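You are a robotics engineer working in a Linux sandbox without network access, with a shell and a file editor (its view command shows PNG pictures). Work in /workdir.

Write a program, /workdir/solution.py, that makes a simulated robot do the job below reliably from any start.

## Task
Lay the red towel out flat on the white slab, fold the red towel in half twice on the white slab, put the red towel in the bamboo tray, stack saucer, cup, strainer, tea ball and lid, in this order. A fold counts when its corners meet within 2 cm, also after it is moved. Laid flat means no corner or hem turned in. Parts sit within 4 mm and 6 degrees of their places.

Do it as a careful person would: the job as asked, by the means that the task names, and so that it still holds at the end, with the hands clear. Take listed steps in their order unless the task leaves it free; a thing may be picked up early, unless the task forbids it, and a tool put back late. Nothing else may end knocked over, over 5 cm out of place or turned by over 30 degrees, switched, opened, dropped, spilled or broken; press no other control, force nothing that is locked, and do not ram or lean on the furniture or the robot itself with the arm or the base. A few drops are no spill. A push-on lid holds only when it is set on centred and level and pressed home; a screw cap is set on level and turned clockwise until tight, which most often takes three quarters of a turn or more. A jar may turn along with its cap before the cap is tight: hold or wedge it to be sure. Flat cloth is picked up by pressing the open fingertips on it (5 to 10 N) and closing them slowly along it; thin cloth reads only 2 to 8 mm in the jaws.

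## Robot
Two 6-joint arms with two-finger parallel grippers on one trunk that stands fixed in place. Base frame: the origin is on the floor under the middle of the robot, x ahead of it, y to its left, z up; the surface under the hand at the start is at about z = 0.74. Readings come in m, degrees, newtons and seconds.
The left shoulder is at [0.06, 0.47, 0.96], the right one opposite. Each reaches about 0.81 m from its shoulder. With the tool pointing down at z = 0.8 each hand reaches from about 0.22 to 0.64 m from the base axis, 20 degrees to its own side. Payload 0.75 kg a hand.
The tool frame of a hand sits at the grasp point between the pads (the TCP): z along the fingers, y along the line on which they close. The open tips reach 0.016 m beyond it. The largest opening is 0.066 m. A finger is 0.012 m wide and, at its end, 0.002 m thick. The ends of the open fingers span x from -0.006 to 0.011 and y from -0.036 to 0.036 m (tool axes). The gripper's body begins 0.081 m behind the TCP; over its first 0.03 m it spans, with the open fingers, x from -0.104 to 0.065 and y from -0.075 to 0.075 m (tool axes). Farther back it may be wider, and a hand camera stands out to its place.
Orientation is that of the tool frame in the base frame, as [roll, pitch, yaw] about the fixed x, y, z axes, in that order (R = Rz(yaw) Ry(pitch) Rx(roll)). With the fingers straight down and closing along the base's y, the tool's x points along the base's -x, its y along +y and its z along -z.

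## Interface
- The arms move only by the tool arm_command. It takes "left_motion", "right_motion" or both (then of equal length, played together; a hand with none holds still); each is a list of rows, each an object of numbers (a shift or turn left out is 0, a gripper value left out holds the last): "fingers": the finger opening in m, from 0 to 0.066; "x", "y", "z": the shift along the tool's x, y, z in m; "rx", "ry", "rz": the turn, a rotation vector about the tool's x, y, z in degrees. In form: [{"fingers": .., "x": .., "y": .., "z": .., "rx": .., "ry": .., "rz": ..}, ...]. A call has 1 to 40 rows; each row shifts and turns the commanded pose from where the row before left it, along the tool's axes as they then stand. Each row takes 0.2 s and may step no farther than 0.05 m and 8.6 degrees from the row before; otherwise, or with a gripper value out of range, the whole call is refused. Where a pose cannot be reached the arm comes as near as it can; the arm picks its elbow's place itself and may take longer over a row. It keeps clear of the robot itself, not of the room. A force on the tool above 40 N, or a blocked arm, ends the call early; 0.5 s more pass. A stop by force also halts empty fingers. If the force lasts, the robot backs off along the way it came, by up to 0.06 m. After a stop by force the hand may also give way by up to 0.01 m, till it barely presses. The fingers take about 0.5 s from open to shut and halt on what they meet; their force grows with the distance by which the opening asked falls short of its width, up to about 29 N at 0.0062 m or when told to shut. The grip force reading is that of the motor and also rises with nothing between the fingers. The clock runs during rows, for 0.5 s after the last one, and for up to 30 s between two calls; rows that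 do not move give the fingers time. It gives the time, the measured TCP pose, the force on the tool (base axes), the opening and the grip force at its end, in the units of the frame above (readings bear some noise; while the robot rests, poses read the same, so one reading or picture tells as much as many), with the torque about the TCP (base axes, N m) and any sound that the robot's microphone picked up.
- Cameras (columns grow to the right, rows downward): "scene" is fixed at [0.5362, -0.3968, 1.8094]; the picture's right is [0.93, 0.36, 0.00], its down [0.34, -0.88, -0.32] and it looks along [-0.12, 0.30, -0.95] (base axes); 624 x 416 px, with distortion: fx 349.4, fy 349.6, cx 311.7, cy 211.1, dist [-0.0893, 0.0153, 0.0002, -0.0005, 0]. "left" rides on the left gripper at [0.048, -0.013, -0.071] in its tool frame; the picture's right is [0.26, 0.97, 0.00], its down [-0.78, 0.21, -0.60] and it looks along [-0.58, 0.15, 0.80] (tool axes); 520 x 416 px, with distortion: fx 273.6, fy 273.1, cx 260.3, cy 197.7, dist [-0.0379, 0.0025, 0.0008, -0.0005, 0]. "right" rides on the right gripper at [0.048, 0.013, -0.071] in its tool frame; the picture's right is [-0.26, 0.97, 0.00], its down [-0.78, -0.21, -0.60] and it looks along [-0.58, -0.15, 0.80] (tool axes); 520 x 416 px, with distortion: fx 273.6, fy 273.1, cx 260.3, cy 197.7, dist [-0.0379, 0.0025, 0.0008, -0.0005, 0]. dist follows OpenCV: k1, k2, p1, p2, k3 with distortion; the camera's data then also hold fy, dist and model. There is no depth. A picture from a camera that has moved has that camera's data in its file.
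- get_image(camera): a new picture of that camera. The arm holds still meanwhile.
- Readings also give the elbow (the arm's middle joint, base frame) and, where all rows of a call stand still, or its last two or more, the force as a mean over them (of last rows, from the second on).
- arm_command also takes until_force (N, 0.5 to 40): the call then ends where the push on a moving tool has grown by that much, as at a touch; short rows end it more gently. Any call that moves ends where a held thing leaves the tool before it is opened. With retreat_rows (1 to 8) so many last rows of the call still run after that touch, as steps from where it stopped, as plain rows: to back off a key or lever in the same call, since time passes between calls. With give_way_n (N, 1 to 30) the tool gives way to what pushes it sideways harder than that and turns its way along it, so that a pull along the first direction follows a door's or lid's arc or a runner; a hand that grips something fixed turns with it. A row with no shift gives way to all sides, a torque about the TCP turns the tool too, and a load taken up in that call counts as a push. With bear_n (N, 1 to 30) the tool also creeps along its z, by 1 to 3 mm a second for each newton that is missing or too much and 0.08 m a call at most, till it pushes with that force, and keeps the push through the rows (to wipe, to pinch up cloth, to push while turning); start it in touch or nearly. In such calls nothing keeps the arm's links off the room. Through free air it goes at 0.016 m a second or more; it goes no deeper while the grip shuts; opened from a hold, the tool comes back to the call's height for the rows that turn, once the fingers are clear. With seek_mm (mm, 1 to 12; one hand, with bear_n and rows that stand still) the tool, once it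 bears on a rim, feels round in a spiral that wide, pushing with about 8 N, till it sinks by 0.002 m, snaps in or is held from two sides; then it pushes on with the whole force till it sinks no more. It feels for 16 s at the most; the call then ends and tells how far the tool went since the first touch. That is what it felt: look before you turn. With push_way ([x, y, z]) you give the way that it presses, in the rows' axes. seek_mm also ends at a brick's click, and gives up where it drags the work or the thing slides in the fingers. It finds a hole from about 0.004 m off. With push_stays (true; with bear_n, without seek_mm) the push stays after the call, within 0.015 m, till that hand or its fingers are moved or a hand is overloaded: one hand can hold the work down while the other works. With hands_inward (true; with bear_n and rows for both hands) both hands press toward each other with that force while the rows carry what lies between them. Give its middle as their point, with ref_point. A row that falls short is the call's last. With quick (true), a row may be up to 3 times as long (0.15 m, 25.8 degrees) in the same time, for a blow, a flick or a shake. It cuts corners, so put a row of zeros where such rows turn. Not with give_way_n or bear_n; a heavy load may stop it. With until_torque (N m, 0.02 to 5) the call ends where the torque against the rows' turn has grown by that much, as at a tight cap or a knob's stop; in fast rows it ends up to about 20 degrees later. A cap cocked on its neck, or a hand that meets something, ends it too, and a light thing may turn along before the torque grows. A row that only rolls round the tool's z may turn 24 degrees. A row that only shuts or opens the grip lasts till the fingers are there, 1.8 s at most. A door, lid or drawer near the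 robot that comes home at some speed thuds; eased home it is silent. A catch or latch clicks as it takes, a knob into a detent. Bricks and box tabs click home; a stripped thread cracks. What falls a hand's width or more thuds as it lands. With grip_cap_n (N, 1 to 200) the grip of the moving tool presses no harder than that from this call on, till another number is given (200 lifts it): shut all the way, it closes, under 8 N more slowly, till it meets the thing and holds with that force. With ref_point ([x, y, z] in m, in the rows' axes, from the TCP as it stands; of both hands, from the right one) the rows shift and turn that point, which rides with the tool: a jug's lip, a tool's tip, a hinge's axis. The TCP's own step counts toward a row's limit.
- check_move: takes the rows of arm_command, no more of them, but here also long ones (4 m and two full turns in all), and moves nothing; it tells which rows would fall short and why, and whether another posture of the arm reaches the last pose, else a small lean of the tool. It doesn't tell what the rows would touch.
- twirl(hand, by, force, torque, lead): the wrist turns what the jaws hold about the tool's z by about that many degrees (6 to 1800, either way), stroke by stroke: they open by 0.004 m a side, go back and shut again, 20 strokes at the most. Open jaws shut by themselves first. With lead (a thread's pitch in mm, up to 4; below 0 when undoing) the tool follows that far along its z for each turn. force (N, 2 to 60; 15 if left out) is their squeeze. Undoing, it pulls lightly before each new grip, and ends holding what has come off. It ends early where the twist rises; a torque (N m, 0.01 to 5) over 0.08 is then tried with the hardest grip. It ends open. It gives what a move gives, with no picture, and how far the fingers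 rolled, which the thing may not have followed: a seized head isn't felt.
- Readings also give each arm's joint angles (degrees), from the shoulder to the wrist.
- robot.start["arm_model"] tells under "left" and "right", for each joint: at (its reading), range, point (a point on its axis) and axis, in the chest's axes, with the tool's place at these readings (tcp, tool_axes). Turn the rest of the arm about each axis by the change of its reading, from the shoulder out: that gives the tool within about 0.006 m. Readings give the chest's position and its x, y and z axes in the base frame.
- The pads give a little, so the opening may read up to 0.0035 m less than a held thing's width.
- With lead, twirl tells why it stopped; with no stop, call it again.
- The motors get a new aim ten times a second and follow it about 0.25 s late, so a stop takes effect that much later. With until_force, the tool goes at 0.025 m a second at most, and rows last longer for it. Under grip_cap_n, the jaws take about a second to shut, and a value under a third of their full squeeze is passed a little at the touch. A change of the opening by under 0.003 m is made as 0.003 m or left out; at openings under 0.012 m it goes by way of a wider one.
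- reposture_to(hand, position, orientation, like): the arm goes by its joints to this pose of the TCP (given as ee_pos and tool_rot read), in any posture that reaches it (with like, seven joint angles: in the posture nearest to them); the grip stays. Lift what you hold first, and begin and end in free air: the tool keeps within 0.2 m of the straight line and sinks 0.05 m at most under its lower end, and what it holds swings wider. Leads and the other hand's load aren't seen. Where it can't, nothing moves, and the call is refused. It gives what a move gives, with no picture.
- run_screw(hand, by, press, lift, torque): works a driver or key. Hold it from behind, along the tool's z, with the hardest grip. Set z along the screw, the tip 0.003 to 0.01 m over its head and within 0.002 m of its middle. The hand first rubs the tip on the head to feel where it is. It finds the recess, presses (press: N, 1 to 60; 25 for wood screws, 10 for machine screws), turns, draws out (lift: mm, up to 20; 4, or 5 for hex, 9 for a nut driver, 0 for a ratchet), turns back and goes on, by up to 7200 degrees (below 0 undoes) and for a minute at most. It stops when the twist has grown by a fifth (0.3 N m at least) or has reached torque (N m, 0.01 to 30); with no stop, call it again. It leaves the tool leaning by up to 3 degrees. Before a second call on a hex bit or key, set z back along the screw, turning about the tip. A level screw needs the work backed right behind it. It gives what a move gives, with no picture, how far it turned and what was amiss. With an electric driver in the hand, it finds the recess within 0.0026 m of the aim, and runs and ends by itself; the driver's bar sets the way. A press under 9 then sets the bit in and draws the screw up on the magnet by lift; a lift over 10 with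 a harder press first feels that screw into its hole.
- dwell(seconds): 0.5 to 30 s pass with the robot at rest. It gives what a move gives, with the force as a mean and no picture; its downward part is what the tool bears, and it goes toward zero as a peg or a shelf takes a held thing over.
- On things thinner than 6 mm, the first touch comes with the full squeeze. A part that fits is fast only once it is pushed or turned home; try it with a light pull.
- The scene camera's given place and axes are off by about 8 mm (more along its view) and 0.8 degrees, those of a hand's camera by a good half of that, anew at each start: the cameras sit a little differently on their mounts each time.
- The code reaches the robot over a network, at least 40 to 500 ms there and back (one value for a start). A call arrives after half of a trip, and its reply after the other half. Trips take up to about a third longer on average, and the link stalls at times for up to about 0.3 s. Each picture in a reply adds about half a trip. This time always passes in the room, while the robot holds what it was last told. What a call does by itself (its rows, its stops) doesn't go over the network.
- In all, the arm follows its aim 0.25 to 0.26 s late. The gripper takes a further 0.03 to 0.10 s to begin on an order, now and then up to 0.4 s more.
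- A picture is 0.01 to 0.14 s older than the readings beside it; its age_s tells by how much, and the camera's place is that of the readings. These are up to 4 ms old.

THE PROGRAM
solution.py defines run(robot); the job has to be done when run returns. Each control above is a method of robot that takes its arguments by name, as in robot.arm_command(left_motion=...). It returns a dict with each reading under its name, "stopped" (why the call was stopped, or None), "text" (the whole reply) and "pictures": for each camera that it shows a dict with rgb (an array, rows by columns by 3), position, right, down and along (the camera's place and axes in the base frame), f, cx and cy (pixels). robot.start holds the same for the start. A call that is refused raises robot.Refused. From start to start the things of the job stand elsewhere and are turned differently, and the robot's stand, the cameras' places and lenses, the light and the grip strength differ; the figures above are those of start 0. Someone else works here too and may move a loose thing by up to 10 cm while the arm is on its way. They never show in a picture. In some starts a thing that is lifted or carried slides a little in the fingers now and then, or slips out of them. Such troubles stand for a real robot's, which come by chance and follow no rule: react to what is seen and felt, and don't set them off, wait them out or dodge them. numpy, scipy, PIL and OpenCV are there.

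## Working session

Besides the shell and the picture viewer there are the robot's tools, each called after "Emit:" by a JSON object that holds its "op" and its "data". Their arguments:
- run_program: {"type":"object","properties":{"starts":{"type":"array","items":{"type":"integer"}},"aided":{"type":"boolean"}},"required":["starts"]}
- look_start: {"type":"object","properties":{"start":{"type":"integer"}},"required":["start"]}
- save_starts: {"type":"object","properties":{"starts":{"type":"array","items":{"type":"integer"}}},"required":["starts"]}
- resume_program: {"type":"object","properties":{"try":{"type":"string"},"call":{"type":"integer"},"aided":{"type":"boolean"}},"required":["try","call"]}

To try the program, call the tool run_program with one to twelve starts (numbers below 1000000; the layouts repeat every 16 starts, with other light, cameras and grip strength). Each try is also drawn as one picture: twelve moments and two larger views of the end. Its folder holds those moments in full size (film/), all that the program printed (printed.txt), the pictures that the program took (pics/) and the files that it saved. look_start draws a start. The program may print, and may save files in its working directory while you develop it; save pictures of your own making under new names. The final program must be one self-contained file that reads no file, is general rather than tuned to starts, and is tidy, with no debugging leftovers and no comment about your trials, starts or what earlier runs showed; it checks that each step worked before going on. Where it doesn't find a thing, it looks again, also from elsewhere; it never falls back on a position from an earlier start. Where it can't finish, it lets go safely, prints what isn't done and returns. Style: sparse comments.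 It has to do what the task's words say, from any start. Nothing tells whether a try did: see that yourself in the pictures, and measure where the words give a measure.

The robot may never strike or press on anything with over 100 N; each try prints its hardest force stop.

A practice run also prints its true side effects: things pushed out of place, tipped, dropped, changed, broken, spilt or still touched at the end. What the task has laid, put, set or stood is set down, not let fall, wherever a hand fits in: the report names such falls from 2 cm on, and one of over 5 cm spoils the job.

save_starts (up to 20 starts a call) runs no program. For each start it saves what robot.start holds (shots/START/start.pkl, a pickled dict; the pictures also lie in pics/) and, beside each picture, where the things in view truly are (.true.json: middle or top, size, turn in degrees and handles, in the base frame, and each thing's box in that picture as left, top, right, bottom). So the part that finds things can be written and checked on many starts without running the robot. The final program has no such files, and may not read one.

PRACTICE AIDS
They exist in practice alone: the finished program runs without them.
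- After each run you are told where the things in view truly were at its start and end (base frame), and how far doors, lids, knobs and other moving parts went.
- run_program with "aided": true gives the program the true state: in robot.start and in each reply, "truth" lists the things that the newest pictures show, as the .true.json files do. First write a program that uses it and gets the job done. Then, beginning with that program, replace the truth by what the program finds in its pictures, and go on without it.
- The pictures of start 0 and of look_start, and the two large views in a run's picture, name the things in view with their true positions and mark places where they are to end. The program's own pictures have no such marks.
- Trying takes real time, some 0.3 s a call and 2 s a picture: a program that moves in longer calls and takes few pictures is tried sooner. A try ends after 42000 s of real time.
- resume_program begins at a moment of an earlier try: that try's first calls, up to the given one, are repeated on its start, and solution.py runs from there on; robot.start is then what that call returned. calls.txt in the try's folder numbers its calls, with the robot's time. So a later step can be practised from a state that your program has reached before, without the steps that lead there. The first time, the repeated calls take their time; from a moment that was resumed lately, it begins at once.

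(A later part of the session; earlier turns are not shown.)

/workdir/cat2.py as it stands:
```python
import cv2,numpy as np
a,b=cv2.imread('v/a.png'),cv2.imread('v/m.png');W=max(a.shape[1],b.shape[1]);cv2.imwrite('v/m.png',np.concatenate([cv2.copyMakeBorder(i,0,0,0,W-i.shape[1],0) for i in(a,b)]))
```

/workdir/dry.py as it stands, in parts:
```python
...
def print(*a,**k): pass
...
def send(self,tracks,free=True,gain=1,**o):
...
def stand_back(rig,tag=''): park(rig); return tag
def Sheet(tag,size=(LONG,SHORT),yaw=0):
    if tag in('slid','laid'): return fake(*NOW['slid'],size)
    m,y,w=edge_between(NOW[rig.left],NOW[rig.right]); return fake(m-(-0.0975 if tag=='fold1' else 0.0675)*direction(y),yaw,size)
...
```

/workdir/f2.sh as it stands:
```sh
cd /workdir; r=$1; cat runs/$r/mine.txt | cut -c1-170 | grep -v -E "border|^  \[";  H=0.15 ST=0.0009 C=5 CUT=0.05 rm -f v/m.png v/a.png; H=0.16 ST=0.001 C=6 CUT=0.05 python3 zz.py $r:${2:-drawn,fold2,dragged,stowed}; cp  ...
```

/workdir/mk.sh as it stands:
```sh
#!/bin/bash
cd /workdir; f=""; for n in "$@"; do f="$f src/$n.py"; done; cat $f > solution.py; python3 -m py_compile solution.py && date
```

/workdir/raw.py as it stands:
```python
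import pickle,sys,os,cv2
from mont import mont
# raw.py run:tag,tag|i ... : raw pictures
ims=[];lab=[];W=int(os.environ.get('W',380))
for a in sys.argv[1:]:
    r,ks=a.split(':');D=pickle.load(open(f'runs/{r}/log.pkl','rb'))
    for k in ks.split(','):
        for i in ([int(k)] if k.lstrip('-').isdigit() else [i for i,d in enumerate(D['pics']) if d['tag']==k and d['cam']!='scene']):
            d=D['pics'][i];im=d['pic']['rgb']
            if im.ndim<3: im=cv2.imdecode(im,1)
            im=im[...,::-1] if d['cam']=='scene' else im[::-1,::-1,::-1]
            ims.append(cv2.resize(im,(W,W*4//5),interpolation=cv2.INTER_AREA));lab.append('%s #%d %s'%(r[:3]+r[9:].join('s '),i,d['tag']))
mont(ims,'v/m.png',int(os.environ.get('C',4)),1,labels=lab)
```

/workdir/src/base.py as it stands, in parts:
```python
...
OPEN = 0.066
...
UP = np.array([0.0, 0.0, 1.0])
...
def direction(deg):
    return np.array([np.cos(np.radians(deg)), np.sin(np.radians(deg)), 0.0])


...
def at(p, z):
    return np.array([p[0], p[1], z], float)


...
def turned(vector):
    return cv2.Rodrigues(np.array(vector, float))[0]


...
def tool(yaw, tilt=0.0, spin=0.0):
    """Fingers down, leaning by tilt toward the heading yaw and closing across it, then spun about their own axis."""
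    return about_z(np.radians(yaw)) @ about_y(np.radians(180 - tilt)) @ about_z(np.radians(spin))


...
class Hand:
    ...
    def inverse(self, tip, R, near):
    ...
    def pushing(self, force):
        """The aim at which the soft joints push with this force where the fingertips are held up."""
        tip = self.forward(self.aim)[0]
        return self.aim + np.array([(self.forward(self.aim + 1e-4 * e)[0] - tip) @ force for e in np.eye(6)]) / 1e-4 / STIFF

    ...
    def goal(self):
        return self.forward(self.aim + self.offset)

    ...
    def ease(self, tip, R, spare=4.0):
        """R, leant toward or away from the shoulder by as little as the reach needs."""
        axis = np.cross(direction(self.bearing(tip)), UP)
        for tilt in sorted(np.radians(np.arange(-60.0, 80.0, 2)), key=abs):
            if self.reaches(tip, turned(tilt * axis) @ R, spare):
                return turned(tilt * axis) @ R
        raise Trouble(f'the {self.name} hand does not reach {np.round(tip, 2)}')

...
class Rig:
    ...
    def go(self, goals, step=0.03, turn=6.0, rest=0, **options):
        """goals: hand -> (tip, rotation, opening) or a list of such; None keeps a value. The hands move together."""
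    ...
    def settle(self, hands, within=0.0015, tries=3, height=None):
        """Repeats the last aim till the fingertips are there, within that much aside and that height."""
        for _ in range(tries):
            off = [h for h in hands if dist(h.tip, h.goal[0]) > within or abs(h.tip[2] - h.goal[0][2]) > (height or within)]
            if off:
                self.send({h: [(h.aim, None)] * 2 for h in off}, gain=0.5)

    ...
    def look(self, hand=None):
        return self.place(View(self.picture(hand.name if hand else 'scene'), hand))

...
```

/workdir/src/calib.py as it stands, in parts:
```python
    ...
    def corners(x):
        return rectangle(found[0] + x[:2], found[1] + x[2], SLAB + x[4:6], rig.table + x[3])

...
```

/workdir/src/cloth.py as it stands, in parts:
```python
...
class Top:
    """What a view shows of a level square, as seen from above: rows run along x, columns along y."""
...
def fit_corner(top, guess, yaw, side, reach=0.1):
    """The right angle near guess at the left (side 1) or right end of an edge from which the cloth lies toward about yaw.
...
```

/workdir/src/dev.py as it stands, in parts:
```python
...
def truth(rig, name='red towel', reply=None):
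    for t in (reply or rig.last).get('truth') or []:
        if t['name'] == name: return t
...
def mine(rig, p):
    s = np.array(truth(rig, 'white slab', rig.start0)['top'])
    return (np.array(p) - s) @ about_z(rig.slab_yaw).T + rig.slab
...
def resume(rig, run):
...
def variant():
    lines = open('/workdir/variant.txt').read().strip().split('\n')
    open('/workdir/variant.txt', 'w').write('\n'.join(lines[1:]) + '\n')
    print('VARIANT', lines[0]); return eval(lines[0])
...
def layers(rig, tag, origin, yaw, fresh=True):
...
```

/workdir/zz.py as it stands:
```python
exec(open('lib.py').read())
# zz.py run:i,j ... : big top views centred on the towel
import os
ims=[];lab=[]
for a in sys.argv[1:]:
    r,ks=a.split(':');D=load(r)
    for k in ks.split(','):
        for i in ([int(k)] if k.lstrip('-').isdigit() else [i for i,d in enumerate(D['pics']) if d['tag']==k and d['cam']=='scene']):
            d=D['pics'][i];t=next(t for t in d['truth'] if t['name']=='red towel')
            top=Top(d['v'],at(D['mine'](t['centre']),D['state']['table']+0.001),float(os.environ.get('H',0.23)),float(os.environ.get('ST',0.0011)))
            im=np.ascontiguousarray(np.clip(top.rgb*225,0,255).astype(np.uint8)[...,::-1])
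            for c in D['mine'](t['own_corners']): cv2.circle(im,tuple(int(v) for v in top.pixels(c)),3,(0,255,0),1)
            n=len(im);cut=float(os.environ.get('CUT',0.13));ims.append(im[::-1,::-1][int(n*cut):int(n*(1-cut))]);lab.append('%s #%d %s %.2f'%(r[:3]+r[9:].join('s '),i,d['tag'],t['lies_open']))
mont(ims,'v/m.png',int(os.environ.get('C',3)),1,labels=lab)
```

Emit:
{"op": "resume_program", "data": {"try": "108_start0", "call": 98, "aided": true}}

```text
start 0: the program ran to its end; ended at 340 s after 108 calls; force stops 0; side effects: towel tray was pushed out of place; picture: runs/109_start0/film.png
truly, at the start (base frame, m): red towel middle [0.526, 0.111, 0.76], its own corners [[0.582, 0.207, 0.742], [0.473, 0.121, 0.741], [0.503, -0.007, 0.741], [0.597, 0.148, 0.744]], 25% lying open; white slab top [0.448, -0.02, 0.74], turned -90.0 degrees; towel tray top [0.464, -0.36, 0.746], turned -104.0 degrees; green saucer middle [0.318, 0.258, 0.757], turned -25.0 degrees; green tea cup middle [0.421, 0.372, 0.783], turned -90.0 degrees; tea strainer middle [0.634, 0.316, 0.761], turned 72.0 degrees; pressed tea ball middle [0.535, 0.277, 0.762], turned -91.0 degrees; green cup lid middle [0.309, 0.372, 0.766], turned 86.0 degrees; tea board middle [0.423, 0.325, 0.747], turned -90.0 degrees
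truly, at the end (base frame, m): red towel middle [0.446, -0.442, 0.753], its own corners [[0.544, -0.386, 0.748], [0.547, -0.443, 0.759], [0.546, -0.388, 0.747], [0.514, -0.427, 0.748]], 25% lying open; white slab top [0.448, -0.02, 0.74], turned -90.0 degrees; towel tray top [0.425, -0.448, 0.746], turned -90.0 degrees; green saucer middle [0.318, 0.258, 0.757], turned -25.0 degrees; green tea cup middle [0.421, 0.372, 0.783], turned -90.0 degrees; tea strainer middle [0.634, 0.316, 0.761], turned 72.0 degrees; pressed tea ball middle [0.535, 0.277, 0.762], turned -91.0 degrees; green cup lid middle [0.309, 0.372, 0.766], turned 86.0 degrees; bamboo tray middle [0.425, -0.448, 0.751], turned -90.0 degrees; tea board middle [0.423, 0.325, 0.747], turned -90.0 degrees
RESULT fold1 t=252 pairs 19 54 cross 213 277 all 277 [[-4, 132, 2], [4, 150, 4], [-10, -127, 1], [16, -79, 2]]
RESULT fold2 t=296 pairs 97 50 cross 62 85 all 97 [[42, -8, 1], [-55, 1, 10], [29, -8, 1], [-16, 15, 2]]
RESULT stowed t=340 pairs 58 50 cross 51 56 all 58 [[25, -6, 8], [-32, -9, 19], [23, -8, 7], [-16, 24, 8]]
```

```bash
cd /workdir && W=280 bash f2.sh 109_start0 fold1,fold2,dragged,stowed x,hover
```

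```text
VARIANT dict()
   sheet 0.999 yaw -2 [ 99. 104.  99. 110.] [8. 8. 7. 1.] [3. 6. 8. 5.]
   sheet 1.023 yaw -2 [ 98. 100. 104.  99.] [3. 0. 3. 0.] [4. 4. 9. 4.]
    corner left [552. 104.] yaw -90 legs 52
    corner right [280. 101.] yaw -88 legs 43
   pleat left 0.0132 [-2.7  5.4  1.5] [ 4.6 -4.   5. ]
   pleat right 0.0149 [-1.7 -8.9  3.3] [ 5.2 12.7  7.9]
taken t=207 pairs 385 393 cross 191 269 all 454 [[1, 98, 7], [385, 116, 1], [380, -153, 2], [-8, -93, 2]] hands [12, 83, 14] [3, -77, 9] 0.0022 0.0024
hang t=220 pairs 351 323 cross 162 228 all 391 [[-103, 73, 408], [-67, 75, 59], [-28, -147, 93], [-95, -89, 404]] hands [-90, 83, 420] [-87, -87, 424] 0.0021 0.0024
land t=226 pairs 248 238 cross 165 263 all 332 [[149, 83, 190], [-14, 99, 4], [26, -161, 1], [156, -81, 183]]
   landed [ 0.0098 -0.0338  0.    ] yaw 34.8 width 0.270 [(np.float64(34.0), 38), (np.float64(38.0), 29)]
    over left [304.  -6.] yaw 31 legs 48
    over right [ 472. -227.] yaw 49 legs 31
over 34 t=231 pairs 61 57 cross 163 263 all 263 [[20, 83, 35], [2, 133, 4], [23, -130, 1], [27, -80, 28]]
    over left [303.  -7.] yaw 32 legs 50
    over right [ 456. -235.] yaw 36 legs 20
over 34 t=233 pairs 51 53 cross 164 263 all 263 [[14, 87, 18], [3, 135, 4], [24, -128, 1], [15, -77, 14]]
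low t=238 pairs 57 62 cross 154 268 all 268 [[2, 86, 2], [3, 143, 4], [-8, -125, 1], [16, -68, 2]] hands [14, 75, 10] [7, -70, 9] 0.0021 0.0024
down t=242 pairs 54 56 cross 168 269 all 269 [[-5, 88, 1], [2, 141, 4], [-4, -128, 1], [22, -77, 1]] hands [8, 75, 3] [13, -80, 4] 0.0021 0.0024
opened t=245 pairs 20 57 cross 212 280 all 280 [[-6, 131, 1], [4, 148, 3], [-7, -132, 1], [17, -81, 2]] hands [8, 97, 5] [9, -102, 4] 0.0462 0.0459
   sheet 1.033 yaw 32 [106. 109. 101. 112.] [25. -3.  7. -8.] [ 3.  8.  4. 14.]
RESULT fold1 t=252 pairs 19 54 cross 213 277 all 277 [[-4, 132, 2], [4, 150, 4], [-10, -127, 1], [16, -79, 2]]
!! hands 10 mm apart 251.6
    corner left [455.  92.] yaw -57 legs 59
    corner right [301.  -3.] yaw -59 legs 46
!! hands 9 mm apart 259.7
   pleat left 0.0124 [3.4 1.5 2.9] [ 5.6 -2.3  9.8]
   pleat right 0.0126 [4.3 2.  2. ] [-4.6 -2.9  9.8]
taken t=264 pairs 32 53 cross 191 232 all 236 [[35, -96, 32], [37, -87, 1], [269, -95, 1], [223, -70, 2]] hands [52, 68, 3] [48, -66, 2] 0.003 0.0053
    over right [440. -74.] yaw 66 legs 48
over -30 False t=274 pairs 37 53 cross 162 191 all 194 [[-155, -124, 118], [-172, -117, 86], [-3, -98, 1], [-52, -78, 3]]
    over right [431. -70.] yaw 56 legs 57
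over -33 True t=277 pairs 37 53 cross 119 127 all 139 [[-84, -99, 113], [-101, -93, 81], [-2, -98, 1], [-49, -73, 2]]
    over right [429. -69.] yaw 55 legs 55
over -35 True t=279 pairs 36 53 cross 87 90 all 101 [[-58, -97, 85], [-74, -91, 53], [-1, -98, 1], [-48, -73, 2]]
    over right [429. -70.] yaw 53 legs 52
over -37 True t=281 pairs 36 53 cross 62 68 all 74 [[-46, -94, 60], [-63, -88, 29], [-1, -98, 1], [-48, -74, 2]]
down t=283 pairs 35 53 cross 49 64 all 64 [[-40, -93, 45], [-58, -86, 15], [3, -97, 1], [-42, -70, 2]] hands [-45, 66, 12] [-48, -64, 15] 0.0029 0.003
opened t=285 pairs 28 50 cross 50 85 all 85 [[-58, -99, 35], [-71, -95, 10], [13, -94, 1], [-32, -72, 2]] hands [-41, 67, 35] [-39, -73, 30] 0.045 0.0447
patted t=291 pairs 97 50 cross 62 85 all 97 [[26, -95, 1], [-71, -87, 10], [13, -95, 1], [-32, -72, 2]] hands [-19, 66, 57] [-17, -68, 60] 0.024 0.0237
   sheet 1.010 yaw 141 [110. 105. 116. 112.] [ 3. 10. 19. -2.] [ 4. 20.  5.  7.]
RESULT fold2 t=296 pairs 97 50 cross 62 85 all 97 [[42, -8, 1], [-55, 1, 10], [29, -8, 1], [-16, 15, 2]]
      at [421. -53.] top 0.772 gap 0.066
   tray [ 0.4309 -0.4478  0.7581] 0.0 0.95
   tray [ 0.4329 -0.4518  0.7581] 0.0 0.85
spine shut t=310 pairs 102 50 cross 63 87 all 102 [[43, -8, 1], [-57, 2, 10], [29, -10, 1], [-15, 16, 2]]
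      at [428. -61.] top 0.771 gap 0.0078
dragged t=320 pairs 52 51 cross 62 39 all 62 [[30, -2, 1], [-19, -14, 13], [17, -4, 1], [-28, 20, 2]]
      at [ 516. -195.] top 0.793 gap 0.0034
   sheet 1.039 yaw -101 [111. 114. 105. 101.] [-2.  5. 17.  7.] [12. 15.  4.  5.]
RESULT stowed t=340 pairs 58 50 cross 51 56 all 58 [[25, -6, 8], [-32, -9, 19], [23, -8, 7], [-16, 24, 8]]
      at [ 543. -411.] top 0.775 gap 0.0657
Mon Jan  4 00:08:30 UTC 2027
```

View /workdir/v/m.png

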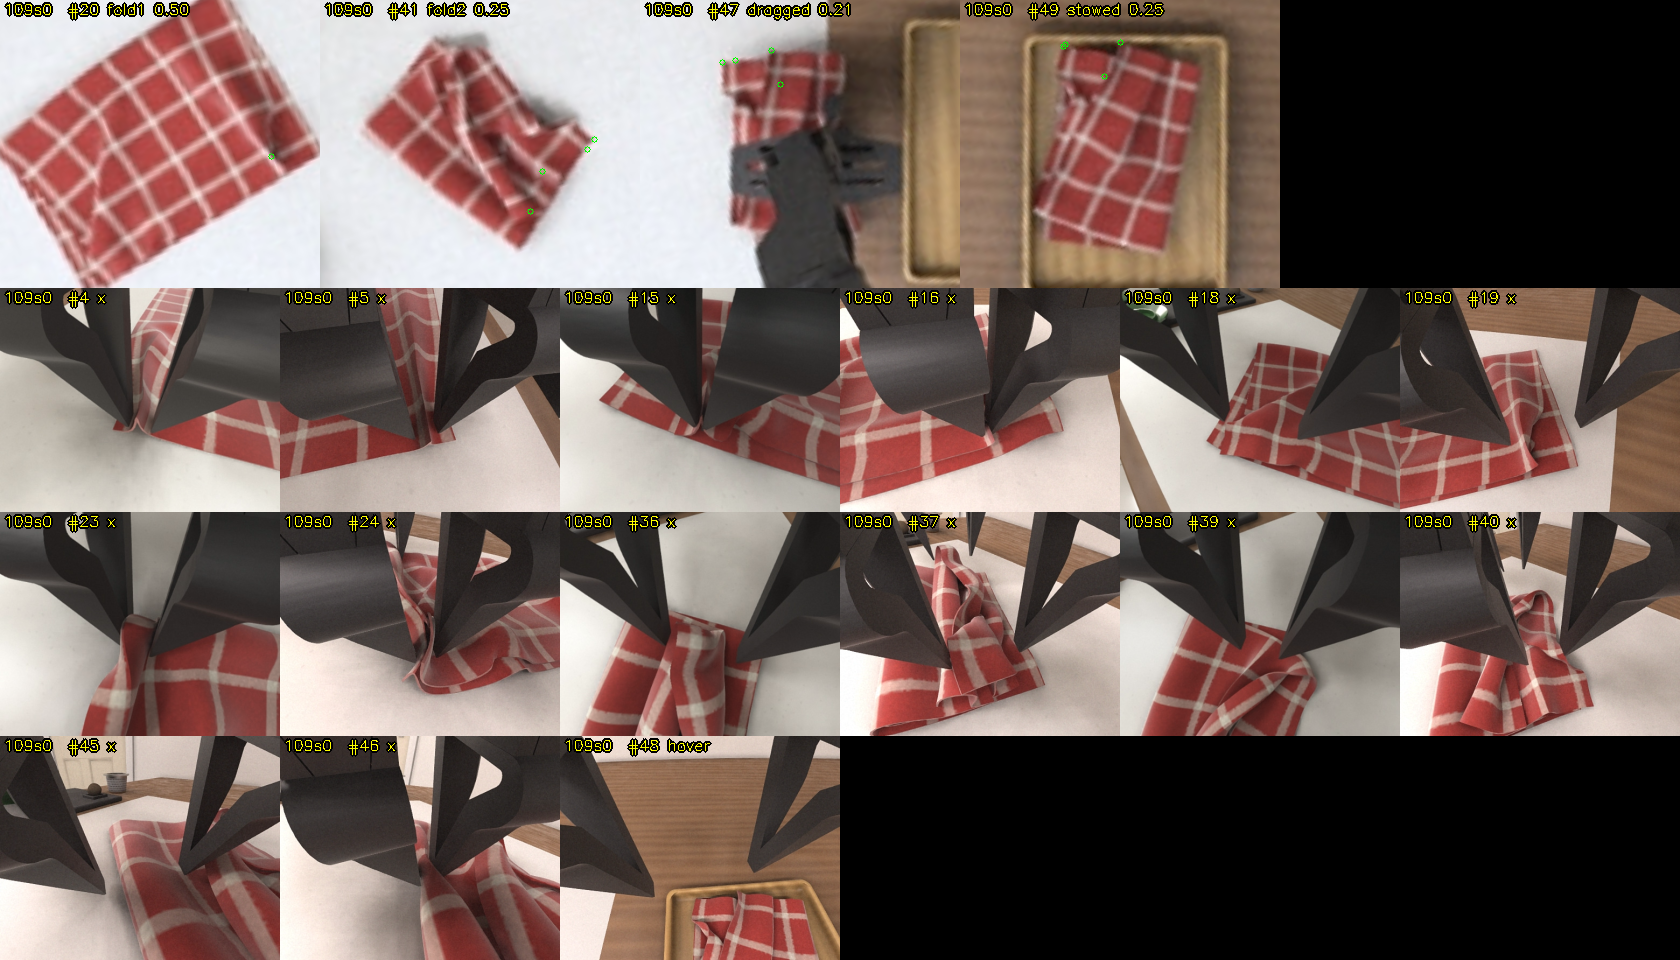

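```bash
cd /workdir; head -14 runs/107_start0/mine.txt | cut -c1-200; W=500 C=4 python3 raw.py 107_start0:4,5,over
```

```text
VARIANT dict()
  [laid t=178] [[551, 155, 5], [536, -236, 1], [270, -236, 2], [287, 141, 20]] open 0.96 top 0.76
   border 0.236
   sheet 0.999 yaw -2 [ 99. 104.  99. 110.] [8. 8. 7. 1.] [3. 6. 8. 5.]
  [slid t=191] [[552, 124, 5], [534, -263, 1], [265, -265, 2], [285, 119, 21]] open 0.96 top 0.761
   border 0.236
   sheet 1.019 yaw -3 [ 95. 105. 109. 110.] [ 2. -2.  7.  5.] [ 4.  8. 10.  5.]
    corner left [551. 123.] yaw -92 legs 38
    corner right [283. 125.] yaw -90 legs 38
   pleat left 11.0 0.015 [ 8.7 -6.9  1.3] [10.  -7.7  2.5]
   pleat right 14.0 0.0135 [3.2 1.9 3.1] [-4.  -9.6 13. ]
taken t=207 pairs 347 348 cross 263 268 all 448 [[37, 133, 5], [384, 116, 1], [383, -152, 2], [37, -129, 27]] hands [43, 109, 2] [38, -108, 3] 0.0024 0.0022
hang t=219 pairs 363 359 cross 259 260 all 450 [[-2, 129, 369], [-5, 80, 9], [18, -177, 40], [-17, -128, 394]] hands [-1, 106, 370] [2, -109, 375] 0.0021 0.0022
land t=224 pairs 250 263 cross 256 268 all 385 [[-166, 126, 178], [6, 89, 1], [-7, -179, 4], [-162, -127, 210]] hands [-158, 105, 178] [-159, -107, 183] 0.0021 0.0022
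```

View /workdir/v/m.png

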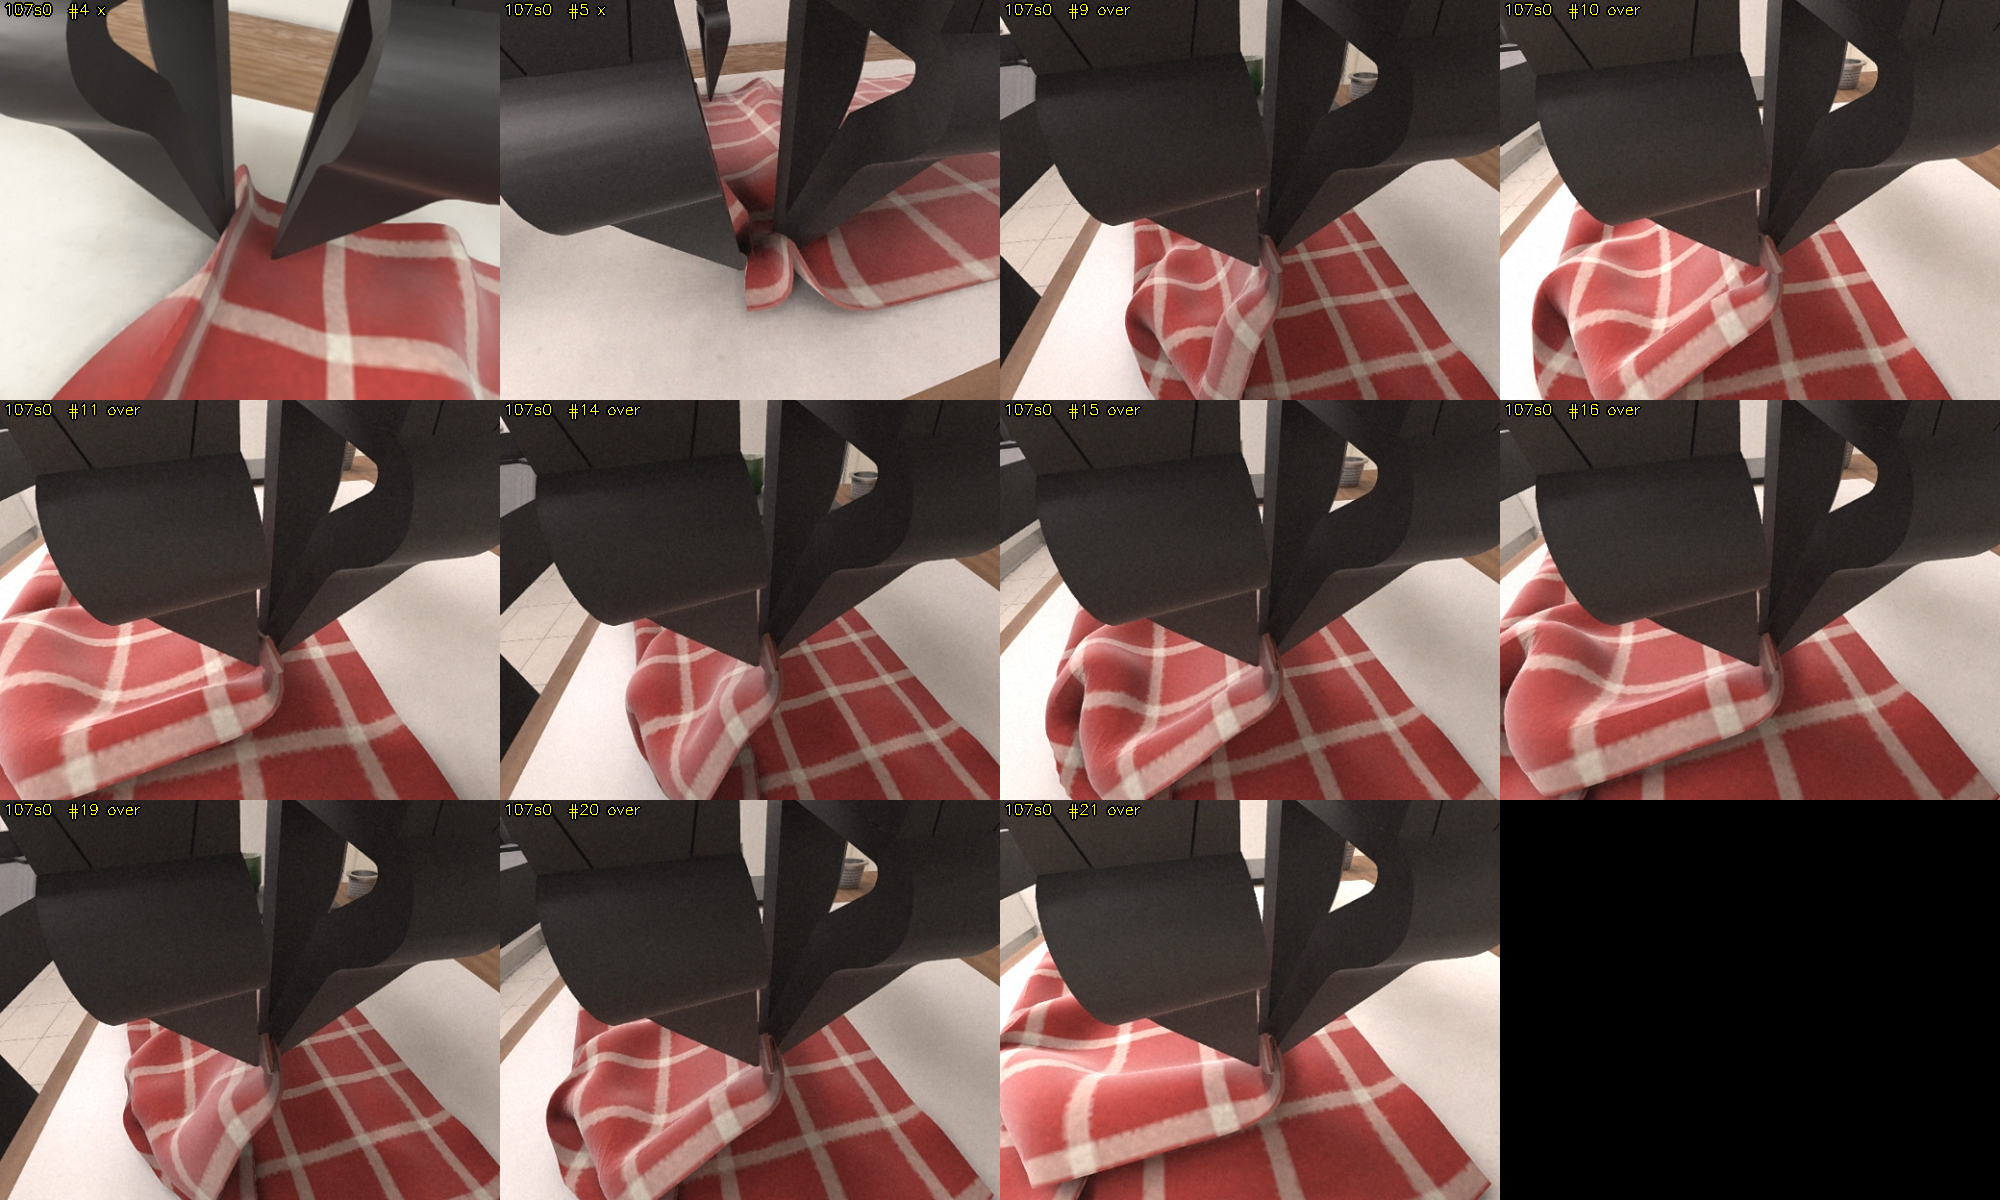

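```bash
cd /workdir && cat > src/e52.py <<'E'

def job(rig):
    resume(rig, '087'); h = rig.right
    for D, touch, top, force, k in variant():
        sheet = Sheet(stand_back(rig, 'laid'))
        yaw = sheet.yaw + 90; way = direction(yaw); s = 1 if k == 3 else -1
        c = at(sheet.corners[k], rig.table); R0 = h.ease(c, tool(yaw - 90))
        rig.go({h: (c + 0.085 * UP + 0.01 * way, R0, OPEN)}, rest=1)
        c = at(fit_corner(Top(rig.look(h, 'corner'), c + 0.002 * UP, 0.13, 0.0008), c, yaw, -s)[0], rig.table)
        pin = c + D * way + s * 0.022 * direction(yaw + 90)
        def pose(gap, roll, height=0.0):
            r = np.radians(roll)
            return pin - gap / 2 * np.cos(r) * way + (0.001 + height + gap / 2 * np.sin(r)) * UP, turned(-r * direction(yaw - 90)) @ R0, gap
        def press(steps):
            track = []
            for gap, roll in steps:
                h.aim = h.inverse(*pose(max(gap, 0.004), roll)[:2], h.aim + h.offset) - h.offset
                track.append((h.pushing(-force * UP), gap))
            rig.send({h: track}, free=False)
            rig.look(h, 'x'); t = truth(rig, reply=rig.seen); cs = mine(rig, t['own_corners']); cc = cs[np.argmin(np.linalg.norm(cs - c, axis=1))]
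            A = np.array([way, direction(yaw + 90), UP]).T
            print('   D', D, 'gap', h.gap, 'tip', ((h.tip - c) @ A * 1000).round(1), 'corner', ((cc - c) @ A * 1000).round(), h.force)
        rig.go({h: [pose(0.044, -2, 0.05), pose(0.044, -2, 0.015)]}); rig.settle([h], 0.0015)
        rig.go({h: pose(0.044, -2)}, step=0.005, free=False)
        press([(g, -2.5) for g in np.linspace(0.044, D - touch, 6)])
        press(list(zip(np.linspace(D - touch, 0.013, 5)[1:], np.linspace(0, top, 5)[1:])))
        press([(0, top)] * 2)
        rig.go({h: (pin + 0.04 * UP, R0)}, step=0.01); rig.look(h, 'x'); layers(rig, 'lifted', c, yaw, False)
        rig.go({h: (c + 0.022 * way + s * 0.022 * direction(yaw + 90) + 0.008 * UP, R0)}, step=0.01)
        rig.go({h: [(None, None, 0.012), (h.goal[0] - 0.015 * way, None, 0.03), (h.goal[0] - 0.025 * way + 0.01 * UP, None, 0.04), (h.goal[0] - 0.025 * way + 0.06 * UP,)]}, step=0.01)
        rig.look(h, 'x')
E
echo "[(0.03,0.003,22,3,3),(0.03,0.003,22,3,2),(0.034,0.002,26,5,3)]" > variant.txt && ./mk.sh base cam calib cloth dev towel flat tray fold e52
```

```text
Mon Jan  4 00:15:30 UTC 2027
```

Emit:
{"op": "resume_program", "data": {"try": "109_start0", "call": 98, "aided": true}}

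```text
start 0: the program ran to its end; ended at 248 s after 59 calls; force stops 0; side effects: towel tray was pushed out of place; picture: runs/110_start0/film.png
truly, at the start (base frame, m): red towel middle [0.526, 0.111, 0.76], its own corners [[0.582, 0.207, 0.742], [0.473, 0.121, 0.741], [0.503, -0.007, 0.741], [0.597, 0.148, 0.744]], 25% lying open; white slab top [0.448, -0.02, 0.74], turned -90.0 degrees; towel tray top [0.464, -0.36, 0.746], turned -104.0 degrees; green saucer middle [0.318, 0.258, 0.757], turned -25.0 degrees; green tea cup middle [0.421, 0.372, 0.783], turned -90.0 degrees; tea strainer middle [0.634, 0.316, 0.761], turned 72.0 degrees; pressed tea ball middle [0.535, 0.277, 0.762], turned -91.0 degrees; green cup lid middle [0.309, 0.372, 0.766], turned 86.0 degrees; tea board middle [0.423, 0.325, 0.747], turned -90.0 degrees
truly, at the end (base frame, m): red towel middle [0.413, -0.048, 0.742], its own corners [[0.549, 0.154, 0.745], [0.541, -0.231, 0.741], [0.283, -0.249, 0.749], [0.281, 0.137, 0.761]], 98% lying open; white slab top [0.448, -0.02, 0.74], turned -90.0 degrees; towel tray top [0.425, -0.448, 0.746], turned -90.0 degrees; green saucer middle [0.318, 0.258, 0.757], turned -25.0 degrees; green tea cup middle [0.421, 0.372, 0.783], turned -90.0 degrees; tea strainer middle [0.634, 0.316, 0.761], turned 72.0 degrees; pressed tea ball middle [0.535, 0.277, 0.762], turned -91.0 degrees; green cup lid middle [0.309, 0.372, 0.766], turned 86.0 degrees; bamboo tray middle [0.425, -0.448, 0.751], turned -90.0 degrees; tea board middle [0.423, 0.325, 0.747], turned -90.0 degrees
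```

```bash
cd /workdir && ls -d runs/11*; grep -v -E "border|sheet" runs/110_start0/mine.txt | cut -c1-170; W=380 C=5 python3 raw.py 110_start0:x
```

```text
runs/110_start0
VARIANT [(0.03,0.003,22,3,3),(0.03,0.003,22,3,2),(0.034,0.002,26,5,3)]
  [laid t=178] [[551, 155, 5], [536, -236, 1], [270, -236, 2], [287, 141, 20]] open 0.96 top 0.76
   D 0.03 gap 0.026 tip [14.3 21.9  0.4] corner [3. 1. 1.] [-9.1 -5.2  2.9]
   D 0.03 gap 0.0112 tip [23.8 21.5  3.8] corner [19. -1.  6.] [-12.5  -8.8   3.9]
   D 0.03 gap 0.0021 tip [27.9 20.9  2.6] corner [25.  5.  1.] [-11.7 -10.    4.6]
lifted t=195 pairs 364 385 cross 266 254 all 480 [[392, 1, 5], [29, 5, 40], [-17, 251, 2], [368, 265, 20]]
  [laid t=203] [[551, 155, 5], [541, -228, 1], [285, -244, 2], [286, 141, 20]] open 0.98 top 0.76
   D 0.03 gap 0.0262 tip [ 12.1 -23.4   0.5] corner [-1. -5.  3.] [-5.7 -9.2 19. ]
   D 0.03 gap 0.0114 tip [ 20.7 -23.9   4.1] corner [17. -2. 15.] [-4.6 -7.3 20.2]
   D 0.03 gap 0.0042 tip [ 20.7 -23.5   2.9] corner [25. -0.  9.] [-3.1 -9.1 21.5]
lifted t=219 pairs 389 358 cross 267 266 all 463 [[398, -269, 5], [9, -258, 1], [26, 4, 44], [383, -3, 20]]
  [laid t=227] [[551, 155, 5], [540, -234, 1], [279, -239, 11], [285, 140, 20]] open 0.96 top 0.76
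   D 0.034 gap 0.0316 tip [15.2 20.2 -0.2] corner [-3.  6.  1.] [-10.7  -7.1  13.6]
   D 0.034 gap 0.0112 tip [23.7 17.7  4. ] corner [19.  9.  8.] [-8.4 -8.4 12.8]
!! call not played 241.6 None ['right hand out of reach, approached as far as the arm can: row 1 (row 1: joint 2 at its end (1 is at the shoulder); short by 0.007 m and 1
   D 0.034 gap 0.0021 tip [25.4 18.4  2.1] corner [24.  9.  3.] [ 2.6 -0.3  9.6]
lifted t=243 pairs 351 386 cross 269 242 all 483 [[385, -2, 5], [36, 25, 22], [-20, 261, 9], [366, 266, 21]]
```

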